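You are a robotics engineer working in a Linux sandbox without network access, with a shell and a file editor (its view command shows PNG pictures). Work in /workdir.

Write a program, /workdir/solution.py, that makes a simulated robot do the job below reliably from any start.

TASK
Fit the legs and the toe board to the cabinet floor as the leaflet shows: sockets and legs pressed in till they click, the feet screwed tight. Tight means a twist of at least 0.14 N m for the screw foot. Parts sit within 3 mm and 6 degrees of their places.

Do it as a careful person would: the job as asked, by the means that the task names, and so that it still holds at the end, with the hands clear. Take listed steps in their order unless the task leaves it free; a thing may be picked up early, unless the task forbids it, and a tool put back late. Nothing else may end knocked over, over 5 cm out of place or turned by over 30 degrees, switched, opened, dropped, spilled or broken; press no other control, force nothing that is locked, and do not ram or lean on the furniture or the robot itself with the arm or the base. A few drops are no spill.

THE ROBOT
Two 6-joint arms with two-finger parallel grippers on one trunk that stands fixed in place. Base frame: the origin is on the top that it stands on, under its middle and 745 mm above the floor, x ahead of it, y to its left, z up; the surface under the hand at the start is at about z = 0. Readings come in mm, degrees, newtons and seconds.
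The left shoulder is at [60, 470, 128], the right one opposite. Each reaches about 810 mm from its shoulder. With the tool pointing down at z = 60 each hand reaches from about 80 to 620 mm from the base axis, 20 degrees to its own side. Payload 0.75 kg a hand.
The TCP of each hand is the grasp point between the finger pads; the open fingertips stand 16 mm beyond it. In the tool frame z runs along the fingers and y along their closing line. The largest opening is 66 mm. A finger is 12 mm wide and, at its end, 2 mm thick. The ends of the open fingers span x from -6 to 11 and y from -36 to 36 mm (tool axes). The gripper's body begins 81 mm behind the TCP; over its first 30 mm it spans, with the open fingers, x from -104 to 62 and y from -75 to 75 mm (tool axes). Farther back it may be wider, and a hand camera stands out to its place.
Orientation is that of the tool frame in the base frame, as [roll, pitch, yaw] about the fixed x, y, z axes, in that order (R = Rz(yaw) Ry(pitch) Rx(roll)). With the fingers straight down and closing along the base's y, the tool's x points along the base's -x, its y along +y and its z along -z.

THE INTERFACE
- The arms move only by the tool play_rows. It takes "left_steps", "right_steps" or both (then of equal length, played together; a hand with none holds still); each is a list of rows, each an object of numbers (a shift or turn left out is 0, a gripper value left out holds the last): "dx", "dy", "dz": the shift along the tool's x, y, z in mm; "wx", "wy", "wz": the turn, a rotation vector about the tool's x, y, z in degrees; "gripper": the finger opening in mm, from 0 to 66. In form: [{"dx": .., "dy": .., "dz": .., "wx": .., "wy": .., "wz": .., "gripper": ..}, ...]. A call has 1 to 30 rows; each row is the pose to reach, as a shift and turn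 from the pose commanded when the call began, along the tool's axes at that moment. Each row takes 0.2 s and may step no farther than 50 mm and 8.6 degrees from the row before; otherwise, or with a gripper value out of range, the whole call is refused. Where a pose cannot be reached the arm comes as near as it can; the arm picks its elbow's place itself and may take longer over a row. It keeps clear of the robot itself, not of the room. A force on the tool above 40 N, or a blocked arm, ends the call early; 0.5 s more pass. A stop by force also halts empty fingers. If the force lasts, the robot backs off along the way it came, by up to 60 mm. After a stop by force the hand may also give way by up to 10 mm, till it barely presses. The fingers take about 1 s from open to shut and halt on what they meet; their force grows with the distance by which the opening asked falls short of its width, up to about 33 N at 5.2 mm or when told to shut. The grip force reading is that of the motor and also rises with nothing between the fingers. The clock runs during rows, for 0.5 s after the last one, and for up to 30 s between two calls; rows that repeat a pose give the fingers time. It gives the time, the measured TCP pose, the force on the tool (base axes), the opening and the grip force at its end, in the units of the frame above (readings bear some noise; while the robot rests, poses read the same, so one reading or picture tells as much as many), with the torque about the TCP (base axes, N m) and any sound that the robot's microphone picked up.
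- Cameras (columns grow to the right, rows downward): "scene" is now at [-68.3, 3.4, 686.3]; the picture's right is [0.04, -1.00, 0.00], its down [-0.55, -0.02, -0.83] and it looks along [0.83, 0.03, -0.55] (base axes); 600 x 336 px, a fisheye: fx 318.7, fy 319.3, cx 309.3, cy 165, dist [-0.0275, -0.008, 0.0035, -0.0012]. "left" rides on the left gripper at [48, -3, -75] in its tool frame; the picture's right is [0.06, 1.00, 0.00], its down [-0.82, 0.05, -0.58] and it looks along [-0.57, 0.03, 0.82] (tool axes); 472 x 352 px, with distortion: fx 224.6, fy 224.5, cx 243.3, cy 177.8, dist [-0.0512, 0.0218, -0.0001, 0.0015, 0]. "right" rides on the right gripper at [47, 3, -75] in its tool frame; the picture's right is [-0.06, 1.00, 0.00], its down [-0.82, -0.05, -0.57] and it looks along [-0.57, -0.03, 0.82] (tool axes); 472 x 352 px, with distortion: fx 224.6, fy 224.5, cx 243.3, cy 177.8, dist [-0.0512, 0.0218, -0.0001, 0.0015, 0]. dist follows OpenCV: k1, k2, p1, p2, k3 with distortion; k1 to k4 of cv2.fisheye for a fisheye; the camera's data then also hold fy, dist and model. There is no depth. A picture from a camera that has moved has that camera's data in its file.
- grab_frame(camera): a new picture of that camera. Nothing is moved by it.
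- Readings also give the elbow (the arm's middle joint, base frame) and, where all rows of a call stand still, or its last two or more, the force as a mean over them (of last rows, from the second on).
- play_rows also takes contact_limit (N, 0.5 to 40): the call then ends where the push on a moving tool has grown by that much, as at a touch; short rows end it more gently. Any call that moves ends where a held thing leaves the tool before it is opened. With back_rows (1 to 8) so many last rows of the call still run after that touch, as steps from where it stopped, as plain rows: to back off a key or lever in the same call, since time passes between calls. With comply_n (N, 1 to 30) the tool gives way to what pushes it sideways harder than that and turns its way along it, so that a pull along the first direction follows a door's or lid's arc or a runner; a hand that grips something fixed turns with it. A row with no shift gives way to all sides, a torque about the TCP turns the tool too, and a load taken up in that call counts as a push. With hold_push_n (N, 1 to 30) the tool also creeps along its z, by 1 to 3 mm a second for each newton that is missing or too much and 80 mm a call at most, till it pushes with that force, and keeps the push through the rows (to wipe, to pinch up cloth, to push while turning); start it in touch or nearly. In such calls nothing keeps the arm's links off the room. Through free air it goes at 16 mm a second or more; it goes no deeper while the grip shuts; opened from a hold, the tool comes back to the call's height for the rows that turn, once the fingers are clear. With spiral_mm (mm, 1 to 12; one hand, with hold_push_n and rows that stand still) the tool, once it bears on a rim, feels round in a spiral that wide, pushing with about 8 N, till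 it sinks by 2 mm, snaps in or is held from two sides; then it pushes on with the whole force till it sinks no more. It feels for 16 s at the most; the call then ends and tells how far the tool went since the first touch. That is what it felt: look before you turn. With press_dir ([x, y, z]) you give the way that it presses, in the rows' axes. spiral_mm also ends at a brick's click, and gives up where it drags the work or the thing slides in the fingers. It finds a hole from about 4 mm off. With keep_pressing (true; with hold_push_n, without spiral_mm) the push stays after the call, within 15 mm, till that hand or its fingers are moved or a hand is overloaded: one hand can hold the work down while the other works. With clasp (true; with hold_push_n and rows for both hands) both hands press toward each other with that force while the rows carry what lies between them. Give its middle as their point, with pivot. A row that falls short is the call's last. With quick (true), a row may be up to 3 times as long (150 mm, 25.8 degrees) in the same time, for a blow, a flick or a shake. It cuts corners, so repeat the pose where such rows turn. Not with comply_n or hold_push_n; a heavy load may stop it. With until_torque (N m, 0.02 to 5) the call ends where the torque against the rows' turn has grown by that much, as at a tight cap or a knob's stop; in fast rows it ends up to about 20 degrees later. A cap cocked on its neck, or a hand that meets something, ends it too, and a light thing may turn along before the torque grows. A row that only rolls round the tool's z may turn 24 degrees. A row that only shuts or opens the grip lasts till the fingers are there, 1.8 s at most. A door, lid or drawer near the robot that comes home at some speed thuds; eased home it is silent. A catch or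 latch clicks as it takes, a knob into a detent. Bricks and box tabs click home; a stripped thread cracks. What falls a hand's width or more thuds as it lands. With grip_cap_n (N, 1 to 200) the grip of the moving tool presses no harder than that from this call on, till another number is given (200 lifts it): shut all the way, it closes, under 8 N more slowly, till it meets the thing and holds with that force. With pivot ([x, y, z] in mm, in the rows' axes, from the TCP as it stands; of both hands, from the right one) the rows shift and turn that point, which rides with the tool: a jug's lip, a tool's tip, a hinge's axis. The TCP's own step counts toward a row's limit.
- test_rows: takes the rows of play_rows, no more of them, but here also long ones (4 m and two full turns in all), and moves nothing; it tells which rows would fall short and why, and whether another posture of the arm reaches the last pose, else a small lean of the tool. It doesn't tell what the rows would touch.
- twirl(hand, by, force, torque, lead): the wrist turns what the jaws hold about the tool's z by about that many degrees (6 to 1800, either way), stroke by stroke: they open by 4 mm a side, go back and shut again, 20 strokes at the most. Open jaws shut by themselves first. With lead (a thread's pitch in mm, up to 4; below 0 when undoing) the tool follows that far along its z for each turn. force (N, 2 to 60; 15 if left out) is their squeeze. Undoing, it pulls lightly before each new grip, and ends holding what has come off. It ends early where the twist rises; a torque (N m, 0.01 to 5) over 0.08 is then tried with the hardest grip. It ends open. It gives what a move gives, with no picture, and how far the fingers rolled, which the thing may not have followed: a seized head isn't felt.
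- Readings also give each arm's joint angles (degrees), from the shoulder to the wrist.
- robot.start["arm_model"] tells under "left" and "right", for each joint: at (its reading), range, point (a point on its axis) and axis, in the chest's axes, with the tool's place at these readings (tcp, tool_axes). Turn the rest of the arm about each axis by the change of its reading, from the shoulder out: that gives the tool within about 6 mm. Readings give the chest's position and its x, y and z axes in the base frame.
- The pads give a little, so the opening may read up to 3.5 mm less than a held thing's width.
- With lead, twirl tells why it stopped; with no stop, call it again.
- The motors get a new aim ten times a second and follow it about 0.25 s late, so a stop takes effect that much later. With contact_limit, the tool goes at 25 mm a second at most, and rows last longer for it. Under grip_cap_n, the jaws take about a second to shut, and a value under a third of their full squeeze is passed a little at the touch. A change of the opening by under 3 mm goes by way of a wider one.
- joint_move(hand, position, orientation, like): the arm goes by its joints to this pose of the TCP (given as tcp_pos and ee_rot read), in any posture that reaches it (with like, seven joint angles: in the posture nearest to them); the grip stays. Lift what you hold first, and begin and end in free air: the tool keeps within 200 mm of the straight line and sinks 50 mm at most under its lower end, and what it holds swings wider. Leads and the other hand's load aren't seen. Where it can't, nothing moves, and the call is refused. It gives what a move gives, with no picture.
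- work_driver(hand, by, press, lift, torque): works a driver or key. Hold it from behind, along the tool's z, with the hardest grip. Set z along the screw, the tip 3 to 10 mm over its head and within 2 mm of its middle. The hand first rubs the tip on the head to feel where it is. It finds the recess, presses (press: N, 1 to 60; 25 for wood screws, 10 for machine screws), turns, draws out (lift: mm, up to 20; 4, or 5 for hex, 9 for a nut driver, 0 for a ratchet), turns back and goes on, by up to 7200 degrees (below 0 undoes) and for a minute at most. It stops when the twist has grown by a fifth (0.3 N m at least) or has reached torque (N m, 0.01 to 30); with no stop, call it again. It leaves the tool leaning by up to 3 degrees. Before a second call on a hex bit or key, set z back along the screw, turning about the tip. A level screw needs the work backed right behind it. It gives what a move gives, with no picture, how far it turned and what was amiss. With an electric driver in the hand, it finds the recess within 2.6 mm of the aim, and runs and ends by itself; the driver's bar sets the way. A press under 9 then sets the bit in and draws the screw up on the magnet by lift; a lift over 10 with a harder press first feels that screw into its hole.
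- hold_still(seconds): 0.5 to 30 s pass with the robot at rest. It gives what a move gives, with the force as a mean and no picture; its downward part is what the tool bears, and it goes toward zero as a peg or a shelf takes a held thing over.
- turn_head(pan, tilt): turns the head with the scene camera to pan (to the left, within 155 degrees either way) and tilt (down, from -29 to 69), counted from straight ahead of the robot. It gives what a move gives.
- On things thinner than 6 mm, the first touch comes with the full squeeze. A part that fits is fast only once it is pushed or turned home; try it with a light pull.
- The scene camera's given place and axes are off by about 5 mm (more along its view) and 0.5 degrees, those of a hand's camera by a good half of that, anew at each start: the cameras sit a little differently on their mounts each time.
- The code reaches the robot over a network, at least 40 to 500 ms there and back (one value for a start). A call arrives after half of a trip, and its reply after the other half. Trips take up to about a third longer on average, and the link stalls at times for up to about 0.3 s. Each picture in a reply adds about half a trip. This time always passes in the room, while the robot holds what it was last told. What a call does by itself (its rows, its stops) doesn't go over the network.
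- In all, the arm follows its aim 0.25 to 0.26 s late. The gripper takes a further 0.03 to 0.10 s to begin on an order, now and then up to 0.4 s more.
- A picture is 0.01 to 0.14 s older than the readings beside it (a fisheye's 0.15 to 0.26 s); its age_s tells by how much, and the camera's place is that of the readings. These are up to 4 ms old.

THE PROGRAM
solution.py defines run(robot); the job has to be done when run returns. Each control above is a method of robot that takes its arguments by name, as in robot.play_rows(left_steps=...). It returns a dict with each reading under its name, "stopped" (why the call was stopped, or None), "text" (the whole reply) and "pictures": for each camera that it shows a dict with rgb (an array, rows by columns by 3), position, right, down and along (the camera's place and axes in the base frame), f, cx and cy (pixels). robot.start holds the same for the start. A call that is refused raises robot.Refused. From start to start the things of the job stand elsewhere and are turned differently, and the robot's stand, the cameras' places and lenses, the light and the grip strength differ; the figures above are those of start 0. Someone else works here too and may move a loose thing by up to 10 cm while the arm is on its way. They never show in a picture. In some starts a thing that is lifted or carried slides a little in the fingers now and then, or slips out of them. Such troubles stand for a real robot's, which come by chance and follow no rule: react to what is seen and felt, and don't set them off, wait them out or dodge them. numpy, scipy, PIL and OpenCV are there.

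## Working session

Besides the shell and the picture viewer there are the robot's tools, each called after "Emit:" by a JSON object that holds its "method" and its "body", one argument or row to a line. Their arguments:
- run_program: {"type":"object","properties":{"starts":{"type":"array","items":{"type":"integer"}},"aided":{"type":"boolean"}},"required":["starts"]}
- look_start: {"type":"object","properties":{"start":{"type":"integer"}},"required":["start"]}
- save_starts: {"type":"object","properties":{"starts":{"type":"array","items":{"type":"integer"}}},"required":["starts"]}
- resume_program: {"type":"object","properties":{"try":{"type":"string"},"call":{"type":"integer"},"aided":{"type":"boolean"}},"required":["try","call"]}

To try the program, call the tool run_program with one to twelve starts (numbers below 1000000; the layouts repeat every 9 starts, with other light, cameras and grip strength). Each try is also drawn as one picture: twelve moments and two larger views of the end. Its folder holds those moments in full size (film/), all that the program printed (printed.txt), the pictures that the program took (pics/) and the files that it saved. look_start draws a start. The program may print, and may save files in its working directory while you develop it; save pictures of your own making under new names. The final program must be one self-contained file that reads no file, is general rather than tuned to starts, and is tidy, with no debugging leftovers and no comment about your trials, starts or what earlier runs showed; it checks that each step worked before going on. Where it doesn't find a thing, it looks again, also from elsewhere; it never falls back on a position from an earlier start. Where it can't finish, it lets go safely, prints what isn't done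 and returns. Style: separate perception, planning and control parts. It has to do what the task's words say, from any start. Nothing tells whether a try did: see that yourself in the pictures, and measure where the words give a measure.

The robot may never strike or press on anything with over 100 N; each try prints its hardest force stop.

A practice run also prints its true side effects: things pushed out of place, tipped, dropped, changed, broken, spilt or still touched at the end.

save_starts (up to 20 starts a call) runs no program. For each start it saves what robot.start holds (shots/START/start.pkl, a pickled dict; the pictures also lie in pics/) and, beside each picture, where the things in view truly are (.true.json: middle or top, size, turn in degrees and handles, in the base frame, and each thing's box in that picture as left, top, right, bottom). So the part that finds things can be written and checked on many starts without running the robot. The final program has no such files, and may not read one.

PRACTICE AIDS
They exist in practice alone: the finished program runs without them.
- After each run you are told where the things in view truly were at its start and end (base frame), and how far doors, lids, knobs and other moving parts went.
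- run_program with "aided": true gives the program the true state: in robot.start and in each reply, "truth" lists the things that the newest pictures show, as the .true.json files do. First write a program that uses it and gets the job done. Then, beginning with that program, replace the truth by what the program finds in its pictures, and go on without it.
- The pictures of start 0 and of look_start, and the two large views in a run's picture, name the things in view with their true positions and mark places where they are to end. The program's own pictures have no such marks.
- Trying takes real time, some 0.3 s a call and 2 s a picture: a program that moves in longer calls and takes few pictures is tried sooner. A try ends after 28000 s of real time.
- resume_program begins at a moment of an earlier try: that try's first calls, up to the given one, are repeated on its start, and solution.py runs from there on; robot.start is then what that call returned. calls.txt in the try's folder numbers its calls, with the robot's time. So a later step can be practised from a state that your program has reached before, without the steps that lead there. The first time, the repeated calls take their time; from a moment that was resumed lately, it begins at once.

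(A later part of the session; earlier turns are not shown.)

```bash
        arm, side = self.use(hand), np.sign(self.arms[hand].chain.shoulder[1])
        tour = [((-100, 230, 170), -15, 0), ((-80, 140, 140), 45, 8), ((10, 150, 130), -30, 32), ((-40, 50, 110), 10, 42),
                ((-60, 260, 150), 20, 15), ((40, 230, 140), 0, 30), ((-90, 180, 150), -40, 5)]
        views = []
        for point, azimuth, tilt in tour:
            point = apply(self.scene.frame, np.multiply(point, [1, side, 1]))
            azimuth = math.atan2(*(point - arm.chain.shoulder)[1::-1]) + side * math.radians(azimuth)
            goal = leaning(point, azimuth, math.radians(tilt))
            if len(views) < 4 and np.isfinite(effort(arm.chain, goal[None], OPEN, self.scene.things())[0]):
                self.go(arm, goal, OPEN, lowest=0 if views else 220)
                fit = arm.look(self.scene, draws=4000)
                if fit.support() > 0.4:
                    views.append((fit.view, arm.opening))
                    arm.set_mount(fit_mount(views, arm.read_mount))
        if len(views) < 3:
            raise Trouble(f"the {hand} hand's camera does not recognise the jig")

    def examine(self, place):
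        """Looks closely for the missing parts round a place, in each search from another side."""
        scene = self.scene
        ring = place + np.array([rot_z(angle) @ (40 * AHEAD + 10 * UP) for angle in np.arange(0, 6.2, 0.5)])
        views = self.planner.viewpoints(ring, idle=self.parked)[:3]
        if views:
            hand, tool = views[self.searches % len(views)]
            self.go(self.use(hand), tool, OPEN, lowest=130)
            view = self.arms[hand].look(scene).view
            finder = Finder(view, scene.jig, scene.easels + scene.parts)
            for part in finder.find(scene.missing(), (place[:2] - 100, place[:2] + 100), scene.vacancies()):
                second_opinion(Fit(view, finder.things, wanted=[part]).solve(), part, spread(4, 8), ())
                if part.support > SEEN + 0.05:
                    part.doubt = spread(2.5, 3)
                    scene.parts.append(part)

    def spot(self, arm, part, doubt=None, starts=()):
        """Refits a part that the fingers do not hold, if need be from other starts. Tells whether it was seen."""
        before, part.doubt = part.T, part.doubt if doubt is None else doubt
        second_opinion(arm.look(self.scene, [part], 1500), part, 2.5 * part.doubt, [before, *starts])
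        if part.support > SEEN:
            part.doubt = np.minimum(part.doubt, spread(1.5, 2))
        else:
            part.T = before
        return part.support > SEEN

    def expect(self, arm, part, doubt=None):
        """Refits a part. One that is loose and is not seen is given up for lost."""
        if not self.spot(arm, part, doubt) and part in self.scene.loose():
            self.scene.forget(part)
            raise Trouble(f"the {part.kind} is not to be seen at {part.p.round()}")

    def inspect(self, arm, hosts=()):
        """Refits the part in the fingers, together with those it is to go into. Tells whether it was seen."""
        part = arm.load
        part.T, part.doubt = arm.T @ arm.hold, spread(1.5, 2.5)
        for host in hosts:
            host.doubt = LOOSENESS[host.kind]
        fit = arm.look(self.scene, [part, *hosts])
        slid = [arm.T @ turned(arm.hold, rot(angle * LEFT), PAD) for angle in np.arange(-0.6, 0.7, 0.2)]
        second_opinion(fit, part, spread(4, 5), slid)
        if part.support > SEEN:
            arm.hold = inverse(arm.T) @ part.T
        return part.support > SEEN

    def regard(self, part):
        """Goes where a hand camera has a good view of a fitted part, and refits it."""
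        doubt = spread((1.5, 4 if part.kind == "board" else 1.5, 1.5), (1.5, 1.5, 0 if part.kind in ROUND else 4))
        turns = np.radians(np.arange(15, 360, 15)) if part.kind == "clip" else []
        for hand, tool in self.planner.viewpoints(part.skin, part, self.parked)[:3]:
            self.go(self.use(hand), tool, OPEN)
            if self.spot(self.arms[hand], part, doubt, [part.T @ pose(R=rot_z(turn)) for turn in turns]):
                if part.support > 0.5:
                    return
        if part.support <= SEEN:
            raise Trouble(f"the {part.kind} is not to be seen in its place")


# ======================================================================================
# Control: carrying, putting in and screwing
# ======================================================================================

CLICKING = ("socket", "leg")
FOOT_WIDTH = 46.0
TIGHTENING = 0.16                  # N m; the arm's stop takes effect late, so the foot gets more
PUSH = 22.0                        # N on a foot while it is tightened, or its leg would turn along too early
LAST_BIT, OVERTURN = 1.2, 3.6      # before and beyond the thread's expected end
SLANT = math.radians(14)           # of the board as it enters the channels


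class Worker(Scout):
    """The skills of the hands. Each checks its outcome and raises Trouble if that is wrong."""

    # ----- taking and letting go -----

    def take_hold(self, move):
        """Goes over a part, finds it and grips it. Gives the arm."""
        arm, part, handling = self.use(move.hand), move.part, HANDLING[move.part.kind]
        for _ in range(3):
            expected = part.p.copy()
            self.go(arm, shifted(part.T @ move.grasp, handling.rise * UP), handling.opening)
            self.expect(arm, part)
            if np.linalg.norm(part.p - expected) < 7:
                break
        goal = part.T @ move.grasp
        arm.glide(shifted(goal, 2 * UP))
        arm.settle(goal, 1.3, 1.8)
        hold = inverse(arm.T) @ part.T
        arm.shut()
        if arm.opening < EMPTY:
            raise Trouble(f"the fingers missed the {part.kind}")
        hold[1, 3] -= apply(hold @ move.grasp, PAD)[1]
        arm.load, arm.hold, arm.sounds = part, hold, []
        return arm

    def pick(self, move):
        arm = self.take_hold(move)
        arm.glide(shifted(arm.T, HANDLING[move.part.kind].rise * UP), 8, rest=0)
        return arm

    def release(self, arm):
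        rise = HANDLING[arm.load.kind].rise
        arm.relax()
        T = arm.T
        arm.open()
        arm.glide(shifted(T, rise * UP), rest=2)

    def put_down(self, arm, target):
        """Sets the held part on a flat top."""
        part = arm.load
        self.go(arm, shifted(target, HOVER * UP) @ inverse(arm.hold))
        self.inspect(arm)
        goal = target @ inverse(arm.hold)
        arm.glide(shifted(goal, 4 * UP), 5)
        arm.bear(shifted(goal, -1.0 * UP), 1.0, 4)
        if part.p[2] > target[2, 3] + 1.5:
            arm.bear(shifted(goal, -2.0 * UP), 3.0)
        rest = shifted(target, (part.p - target[:3, 3]) * [1, 1, 0])
        self.release(arm)
        part.T = rest @ TIPPING[part.kind] if part.kind in TIPPING and rest[2, 2] > 0.99 else rest
        self.expect(arm, part, resting_doubt(part.kind, part.T, 3))

    def free_hand(self, arm):
        """Sets down what a hand still holds, and draws the hand up, open."""
        part = arm.load
        if part is not None and arm.opening < EMPTY:
            self.scene.forget(part)
        elif part in self.scene.free():
            with contextlib.suppress(Trouble):
                arm.glide(shifted(arm.T, 15 * UP))
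            with contextlib.suppress(Trouble):
                self.put_down(arm, self.planner.resting_place(arm.hand, part, inverse(arm.hold)))
            if arm.load is not None:
                depth = next((d for d in range(0, 400, 2) if clearance(part.skin - d * UP, 0, self.scene.things(part)) < 2), 0)
                with contextlib.suppress(Trouble):
                    arm.glide(shifted(arm.T, -depth * UP), 6)
                self.scene.forget(part)
        if arm.opening < arm.spread - 3:
            arm.load = None
            arm.relax()
            arm.open()
        with contextlib.suppress(Trouble):
            arm.glide(shifted(arm.T, 35 * UP))

    def free_hands(self):
        for arm in self.arms.values():
            if arm.hand not in self.parked:
                self.free_hand(arm)

    # ----- putting in -----

    def hover(self, arm, T, hosts):
        self.go(arm, T @ inverse(arm.hold))
        if not self.inspect(arm, hosts):
            raise Trouble(f"the {arm.load.kind} is not to be seen in the fingers")

    def feel_in(self, arm, target, hosts):
        """Brings the held part over its seat and lowers it, a little to each side in turn, till it enters."""
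        part, handling = arm.load, HANDLING[arm.load.kind]
        toward = rot_z(math.atan2(*(target[:3, 3] - arm.chain.shoulder)[1::-1]))
        for attempt, offset in enumerate([(0, 0)] * 3 + [(1.5, 0), (-1.5, 0), (0, 1.5), (0, -1.5), (2.8, 0), (-2.8, 0)]):
            if attempt in (0, 2, 5):
                self.hover(arm, shifted(target, (handling.entry + HOVER) * UP), hosts)
            goal = shifted(lined_up(target, hosts), toward @ [*offset, 0]) @ inverse(arm.hold)
            ready = shifted(goal, (handling.entry + 3) * UP)
            arm.glide(ready, 5)
            arm.settle(ready, 0.9, 2.0, apply(arm.hold, handling.tip * UP))
            arm.bear(shifted(goal, (handling.entry - 6) * UP), 2, 4)
            if part.p[2] - target[2, 3] < handling.entry - 1.8:
                return
            arm.glide(shifted(ready, 6 * UP), 5, rest=0)
        raise Trouble(f"the {part.kind} does not go in")

    def hook_in(self, arm, target, hosts):
        """Sets the board aslant into both channels, draws it against their outer walls and rights it there."""
        part, entry, axes = arm.load, HANDLING["board"].entry, self.scene.frame[:3, :3]

        def at(slant, across, height):
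            mouth = shifted(lined_up(target, hosts), entry * UP)
            return shifted(turned(mouth, rot(-slant * axes[:, 1]), mouth[:3, 3]), axes @ [across, 0, height])

        for offset in (0, 0, 2, -2):
            self.hover(arm, at(SLANT, 3.5, HOVER), hosts)
            ready = at(SLANT, 3.5 + offset, 5) @ inverse(arm.hold)
            arm.glide(ready, 5)
            arm.settle(ready, 1.0, 2.0, arm.hold[:3, 3])
            for share, across, height in ((1, 3.5, -2), (1, -1.5, -4), (0.5, -1, -7), (0, 0, -12)):
                arm.bear(at(share * SLANT, across + share * offset, height) @ inverse(arm.hold), 1)
            if part.p[2] - target[2, 3] < entry - 8:
                return
            arm.glide(at(0, 0, HOVER) @ inverse(arm.hold), 5)
        raise Trouble("the board does not go in")

    def steer(self, arm, target):
        """Turns and shifts a held part that has entered its seat till it is right over the target."""
        start = arm.T @ arm.hold
        twist = gap(target, start) * [1, 1, 0, 1, 1, 1]
        count = 2 + int(np.linalg.norm(twist[3:]) / 0.08)
        poses = [nudged(start, twist * (i + 1) / count) @ inverse(arm.hold) for i in range(count)]
        arm.follow(arm.postures(poses), force=np.zeros(3))

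    def press(self, arm, goal):
        """Presses the held part down, harder and harder till it clicks. Tells whether it did."""
        trim = np.zeros(3)
        for push in (3, 8, 14, 20, 26, 31, 34):
            clicked = arm.heard("snap", "click")
            arm.bear(shifted(goal, trim), push)
            trim -= (apply(arm.T, PAD) - apply(goal, PAD)) * [0.8, 0.8, 0]
            if clicked:
                break
        return arm.heard("snap", "click")

    def lower(self, arm, goal):
        """Slides the held part down to the goal."""
        trim, depth = np.zeros(3), max((arm.T - goal)[2, 3], 0)
        for height in np.linspace(depth, 0, 2 + int(depth / 14))[1:]:
            arm.bear(shifted(goal, trim + height * UP), 1.0)
            trim -= (apply(arm.T, PAD) - apply(goal, PAD)) * [0.5, 0.5, 0]
        for push in (3, 6, 12):
            if (arm.T - goal)[2, 3] > 2.5:
                arm.bear(shifted(goal, trim), push)

    def bring_home(self, arm, target, hole):
        """Pushes a held part that has entered its seat to the target, lets go and looks at it."""
        part, scene, goal = arm.load, self.scene, target @ inverse(arm.hold)
        if part.kind not in CLICKING:
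            self.lower(arm, goal)
        elif self.press(arm, goal):
            scene.fitted[part.kind, hole] = part
        self.release(arm)
        part.T = pose((*target[:2, 3], max(target[2, 3], part.p[2] - 2)), target[:3, :3])
        self.expect(arm, part, spread(1.5, (1.5, 1.5, 0 if part.kind in ROUND else 4)))
        if part in scene.loose() and part.p[2] - target[2, 3] > (1.8 if part.kind in CLICKING else 3):
            raise Trouble(f"the {part.kind} stands too high")
        scene.fitted[part.kind, hole] = part

    def put_in(self, arm, target, hole):
        kind = arm.load.kind
        hosts = self.scene.hosts(kind, hole)
        if kind == "board":
            self.hook_in(arm, target, hosts)
            target = lined_up(target, hosts)
        else:
            self.feel_in(arm, target, hosts)
        self.bring_home(arm, target, hole)

    def reseat(self, part, seat, hole):
        """Grips a part that has entered its seat, and brings it home."""
        move = self.planner.nudge(part, seat)
        arm = self.take_hold(move)
        self.steer(arm, move.target)
        self.bring_home(arm, move.target, hole)

    # ----- screwing -----

    def sweep(self, arm, centre, tilt, start, end, sink=0.0, step=7.8, **options):
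        """Swings the tool round an upright axis through the centre, from one azimuth to another."""
        shares = np.linspace(0, 1, 2 + int(abs(end - start) / math.radians(step)))[1:]
        poses = [leaning(centre - sink * share * UP, start + (end - start) * share, tilt) for share in shares]
        arm.follow(arm.postures(poses), **options)

    def stroke(self, arm, centre, tilt, start, end, push):
        """Grips the foot at the centre, turns it and opens again. Gives the angle turned and whether it got tight."""
        arm.settle(leaning(centre, start, tilt), 2.0, 2.5, tries=3)
        arm.shut()
        if abs(arm.opening - FOOT_WIDTH) > 5:
            raise Trouble(f"the fingers shut to {arm.opening:.0f} mm on the foot")
        if push:
            arm.bear(leaning(centre, start, tilt), push)
        before, options = arm.T, {"step": 4, "until_torque": TIGHTENING} if push else {}
        self.sweep(arm, centre, tilt, start, end, PITCH * (start - end) / (2 * math.pi), force=-push * UP, **options)
        tight = bool(arm.stopped)
        angle = start - end + wrap(end - start - gap(arm.T, before)[5])
        if tight:
            arm.bear(leaning(centre, start - angle, tilt), push)
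        if push:
            arm.relax()
        arm.open()
        return angle, tight

    def screw(self, foot, seat):
        """Turns a foot down in strokes, and on till its twist has been felt three times running."""
        hand, tilt, start, end = self.planner.strokes(foot, seat)
        arm, handling = self.use(hand), HANDLING["foot"]
        down = shifted(seat, (TIGHT_SEAT - handling.seat) * UP)
        heights = [shifted(down, turns * PITCH * UP) for turns in range(4)]

        def centre():
            return apply(down, (PITCH * max(left, 0) / (2 * math.pi) + handling.pinch) * UP)

        self.go(arm, leaning(apply(seat, (handling.pinch + 22) * UP), start, tilt), handling.opening)
        if not self.spot(arm, foot, spread(2, (1.5, 1.5, 0)), heights):
            self.scene.forget(foot)
            raise Trouble("the foot is not to be seen on its leg")
        left = 2 * math.pi * np.clip((foot.p - down[:3, 3])[2] / PITCH + 0.4, 0.2, TURNS)
        arm.glide(leaning(centre(), start, tilt), 6)
        azimuth, felt = start, 0
        while left > -OVERTURN and not (left < 0 and felt >= 3):
            free = left > LAST_BIT + 0.2
            span = min(start - end, left - LAST_BIT if free else 1.75)
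            first = (start + end + span) / 2
            self.sweep(arm, centre(), tilt, azimuth, first)
            angle, tight = self.stroke(arm, centre(), tilt, first, first - span, 0 if free else PUSH)
            azimuth, left, felt = first - angle, left - max(angle, 0.1), felt + 1 if tight else 0
        arm.glide(shifted(arm.T, 25 * UP), rest=2)
        foot.T = down
        if not self.spot(arm, foot, spread(2, (1.5, 1.5, 0)), heights) or foot.p[2] > down[2, 3] + 2:
            raise Trouble("the foot is not seen to be down on its leg")
        if not felt:
            raise Trouble("the foot is not felt to be tight")
EOF
cat > src/j_job.py <<'EOF'


# ======================================================================================
# The job, in the leaflet's order
# ======================================================================================

STEPS = ([("fit", kind, hole) for kind in ("socket", "leg", "clip") for hole in PLACES[kind]]
         + [("tighten", "foot", hole) for hole in PLACES["foot"]] + [("fit", "board", 0)]
         + [("align", kind, hole) for kind in ("foot", "board") for hole in PLACES[kind]])
CORNERS = ("near left", "near right", "far left", "far right")
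ATTEMPTS = 5
ALLOWED = (3.0, 6.0)  # mm and degrees that a part may be off its place
WANTED = {"clip": (3.0, 2.2), "foot": (2.0, 6.0), "board": (1.8, 6.0)}


class Job:
    def __init__(self, robot):
        self.worker = Worker(robot)
        self.scene, self.planner = self.worker.scene, self.worker.planner
        self.troubled = False

    def prepare(self):
        self.worker.survey()
        for hand in ("left", "right"):
            self.worker.calibrate(hand)
        if self.scene.missing():
            self.worker.take_stock()

    def fit(self, kind, hole):
        worker, scene = self.worker, self.scene
        if kind == "board":
            for near in NEAR_HOLES:
                self.align("clip", near)
        seat = scene.seat(kind, hole)
        for _ in range(5):
            if (kind, hole) in scene.fitted:
                return
            entered = [part for part in scene.loose() if part.kind == kind and half_in(part, seat)]
            if entered:
                worker.reseat(entered[0], seat, hole)
            else:
                move = self.planner.next_move(kind, seat)
                arm = worker.pick(move)
                if move.last:
                    worker.put_in(arm, move.target, hole)
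                else:
                    worker.put_down(arm, move.target)
        raise Trouble(f"the {kind} does not get to its place")

    def tighten(self, kind, hole):
        self.fit(kind, hole)
        self.worker.screw(self.scene.fitted[kind, hole], self.scene.seat(kind, hole))

    def align(self, kind, hole):
        """Looks at a fitted part and shifts it till it sits well."""
        part, seat = self.scene.fitted[kind, hole], self.scene.seat(kind, hole)
        for tries_left in (3, 2, 1, 0):
            self.worker.regard(part)
            offset = part.p - seat[:3, 3]
            offset[2] = max(offset[2], 0)
            off = np.array([np.linalg.norm(offset), math.degrees(abs(turn_to(part, seat)))])
            if (off < (WANTED[kind] if tries_left else ALLOWED)).all():
                return
            if tries_left:
                self.worker.reseat(part, seat, hole)
        raise Trouble(f"the {kind} is {off[0]:.1f} mm and {off[1]:.1f} degrees off its place")

    def attempt(self, step, *arguments):
        """Does a step; after a trouble it frees the hands, takes stock and tries again. Tells whether it is done."""
        for _ in range(ATTEMPTS):
            try:
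                if self.troubled:
                    self.worker.free_hands()
                    if arguments:
                        self.worker.take_stock()
                    self.troubled = False
                step(*arguments)
                return True
            except (Trouble, np.linalg.LinAlgError) as trouble:
                print(f"trouble: {trouble}")
                self.troubled = True
        return False

    def stand_clear(self):
        for arm in self.worker.arms.values():
            self.worker.park(arm)

    def run(self, steps=STEPS):
        undone = list(steps)
        if self.attempt(self.prepare):
            for verb, kind, hole in steps:
                if self.attempt(getattr(self, verb), kind, hole):
                    undone.remove((verb, kind, hole))
                elif (kind, hole) not in self.scene.fitted:
                    break
        self.attempt(self.stand_clear)
        for verb, kind, hole in undone:
            print(f"not done: {verb} the {kind}" + (f" at the {CORNERS[hole]}" if kind != "board" else ""))
        if not undone:
            print("done: sockets, legs, clips, feet and toe board are fitted")


def run(robot):
    Job(robot).run()
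EOF
python3 - <<'EOF'
p='/workdir/dev/trace.py'; s=open(p).read()
s=s.replace("sup {fit.support()[0]:.2f}/{fit.support()[1]} ","sup {fit.support():.2f}/{len(fit.found())} ").replace("sup {fit.support(t)[0]:.2f}/{fit.support(t)[1]} {true_of(t)}","{fit.support(t):.2f}/{len(fit.found(t))} {true_of(t)}")
a=s.index("trace(Worker, 'pick'"); b=s.index("def stroke_after")
s=s[:a]+'''trace(Worker, 'take_hold', lambda s, m: f"{m.hand} cost {m.cost:.1f} {pd(m.part)} {tool_desc(s.arms[m.hand], m.part.T @ m.grasp)}", lambda s, arm, m: f"w {arm.opening} miss {(apply(arm.T, PAD) - apply(m.part.T @ m.grasp, PAD)).round(1)}")
trace(Worker, 'put_down', lambda s, arm, T: f"{wp(T[:3, 3])} z-axis {T[:3, 2].round(1)} {tool_desc(arm, T @ inverse(arm.hold))}")
trace(Worker, 'put_in', lambda s, arm, T, h: f"{wp(T[:3, 3])} {tool_desc(arm, T @ inverse(arm.hold))}")
trace(Worker, 'reseat', lambda s, part, T, h: pd(part))
trace(Worker, 'free_hand', lambda s, arm: f"{arm.hand} {arm.load and pd(arm.load)} w {arm.opening}")
trace(Worker, 'screw', lambda s, foot, seat: pd(foot))
trace(Scout, 'regard', lambda s, part: pd(part), lambda s, r, part: f"{pd(part)} {part.support:.2f} {true_of(part)}")
trace(Scout, 'examine', lambda s, place: wp(place), lambda s, r, place: f"missing {s.scene.missing()} last {pd(s.scene.parts[-1])} {s.scene.parts[-1].support:.2f} {true_of(s.scene.parts[-1])}")
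trace(Scout, 'glance', None, lambda s, r, *a: (cv2.imwrite(f'fit_{ROB[0].n:04d}.jpg', draw(r.view, Fit(r.view, s.scene.things(), wanted=s.scene.easels + s.scene.parts).solve())[:, :, ::-1]), f"easel {[(wp(e.p), round(e.support, 2)) for e in s.scene.easels]} missing {s.scene.missing()}")[1])
trace(Scout, 'survey', None, lambda s, r: f"{s.scene.frame[:3, 3].round()} missing {s.scene.missing()}")
trace(Scout, 'calibrate', None, lambda s, r, h: tw(gap(s.arms[h].mount, s.arms[h].read_mount)))
trace(Finder, 'find', None, lambda s, r, wanted, area, seats=None: '' if seats is None else [f"{pd(t)} z{t.T[2, 2]:.2f} sup {t.support:.2f}" for t in r])
_second = second_opinion
def second_opinion(fit, thing, doubt, starts):
    T = thing.T; _second(fit, thing, doubt, starts)
    if thing.T is not T: say('  second opinion', pd(thing), f'{thing.support:.2f}', true_of(thing))
'''+s[b:]
s=s.replace("def stroke_after(s, r, arm, centre, tilt, start, end, push=0, **k):","def stroke_after(s, r, arm, centre, tilt, start, end, push):")
a=s.index("        ROB[0].grab_frame(camera=arm.hand)\n        o +="); b=s.index("    return o\n")
s=s[:a]+"        o += stack(arm, centre)\n"+s[b:]
s=s.replace("    if ROB[0].truth and getattr(ROB[0], 'spy', 0):","    if ROB[0].truth and getattr(ROB[0], 'spy', 0) and push:")
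s=s.replace('''trace(Worker, 'sweep', None, lambda s, r, arm, centre, *a, **k: f"miss {(apply(arm.T, PAD) - centre).round(1)} M {arm.moment} F {arm.force} {arm.stopped or ''}")\n''','')
s=s.replace('''trace(Job, 'install', lambda s, k, h: f'==== {k} {h}', lambda s, r, k, h: checkpoint(ROB[0], s, f'{k} {h}') or 'ok')''','''for _v in ('fit', 'tighten', 'align'): trace(Job, _v, lambda s, k, h: f'==== {k} {h}', lambda s, r, k, h: checkpoint(ROB[0], s, f'{k} {h}') or 'ok')''')
s=s.replace("        if after: say(name + '>', after(s, r, *a, **k))","        if after:\n            text = after(s, r, *a, **k)\n            if not (isinstance(text, str) and text == ''): say(name + '>', text)")
open(p,'w').write(s)
EOF
cat > dev/x9.py <<'EOF'


def main(robot):
    job = new_job(robot); robot.spy = 1
    job.run()
EOF
cd dev; time python3 mock.py /workdir/dev/x9.py 6 > /tmp/m6.txt 2>&1; grep -v "settle>\|bear>\|look>\|resync" /tmp/m6.txt | cut -c1-200 | tail -150
```

```text
  10    13  glance> easel [(array([177.2, 187.2,   0. ]), np.float64(0.95))] missing {'socket': 4, 'leg': 4, 'clip': 2, 'foot': 4, 'board': 1}
  10    13 survey> [509.  68.  30.] missing {}
  18    27 calibrate> [ 0.1  -0.04 -0.67 -0.01 -0.02 -0.02]
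  27    47 calibrate> [ 0.18 -0.04 -0.81 -0.03 -0.04  0.02]
  27    47 fit ==== socket 2
  27    47  take_hold right cost 5.5 socket [ 634.  -149.8   25. ] lean [-0.  0.] tilt 36 daz 11
orkdir/src/i_skills.py", line 208, in take_hold
    arm.shut()
    ~~~~~~~~^^
  File "/workdir/src/h_arm.py", line 162, in shut
    self.send([self.aim] * 2, 0)
    ~~~~~~~~~^^^^^^^^^^^^^^^^^^^
  File "/workdir/src/h_arm.py", line 91, in send
    self.take(self.robot.play_rows(**{self.hand + "_steps": rows}, **options))
              ~~~~~~~~~~~~~~~~~~~~^^^^^^^^^^^^^^^^^^^^^^^^^^^^^^^^^^^^^^^^^^^
  File "/workdir/dev/harness.py", line 14, in call
    r = f(**k)
  File "/workdir/dev/mock.py", line 70, in play_rows
    th=c[0]; H=inverse(tool)@th.T; H[1,3]-=apply(H,HANDLING[th.kind].pinch*UP)[1]; s.held[h]=(th,H); a.opening=HANDLING[th.kind].width-1; s.origin=th.p.copy(); s.carry+=th not in s.fixed
                                                                                                               ^^^^^^^^^^^^^^^^^^^^^^^
AttributeError: 'Handling' object has no attribute 'width'

cpu 12 time 56.20000000000014 calls 33
END [('so', 550, -150, 25), ('so', 550, -235, 25), ('so', 635, -150, 25), ('so', 635, -235, 25), ('le', 403, 280, 12), ('le', 481, 280, 12), ('le', 559, 280, 12), ('le', 637, 280, 12), ('fo', 403, 358
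real	0m8.650s
user	0m11.945s
sys	0m0.272s
```

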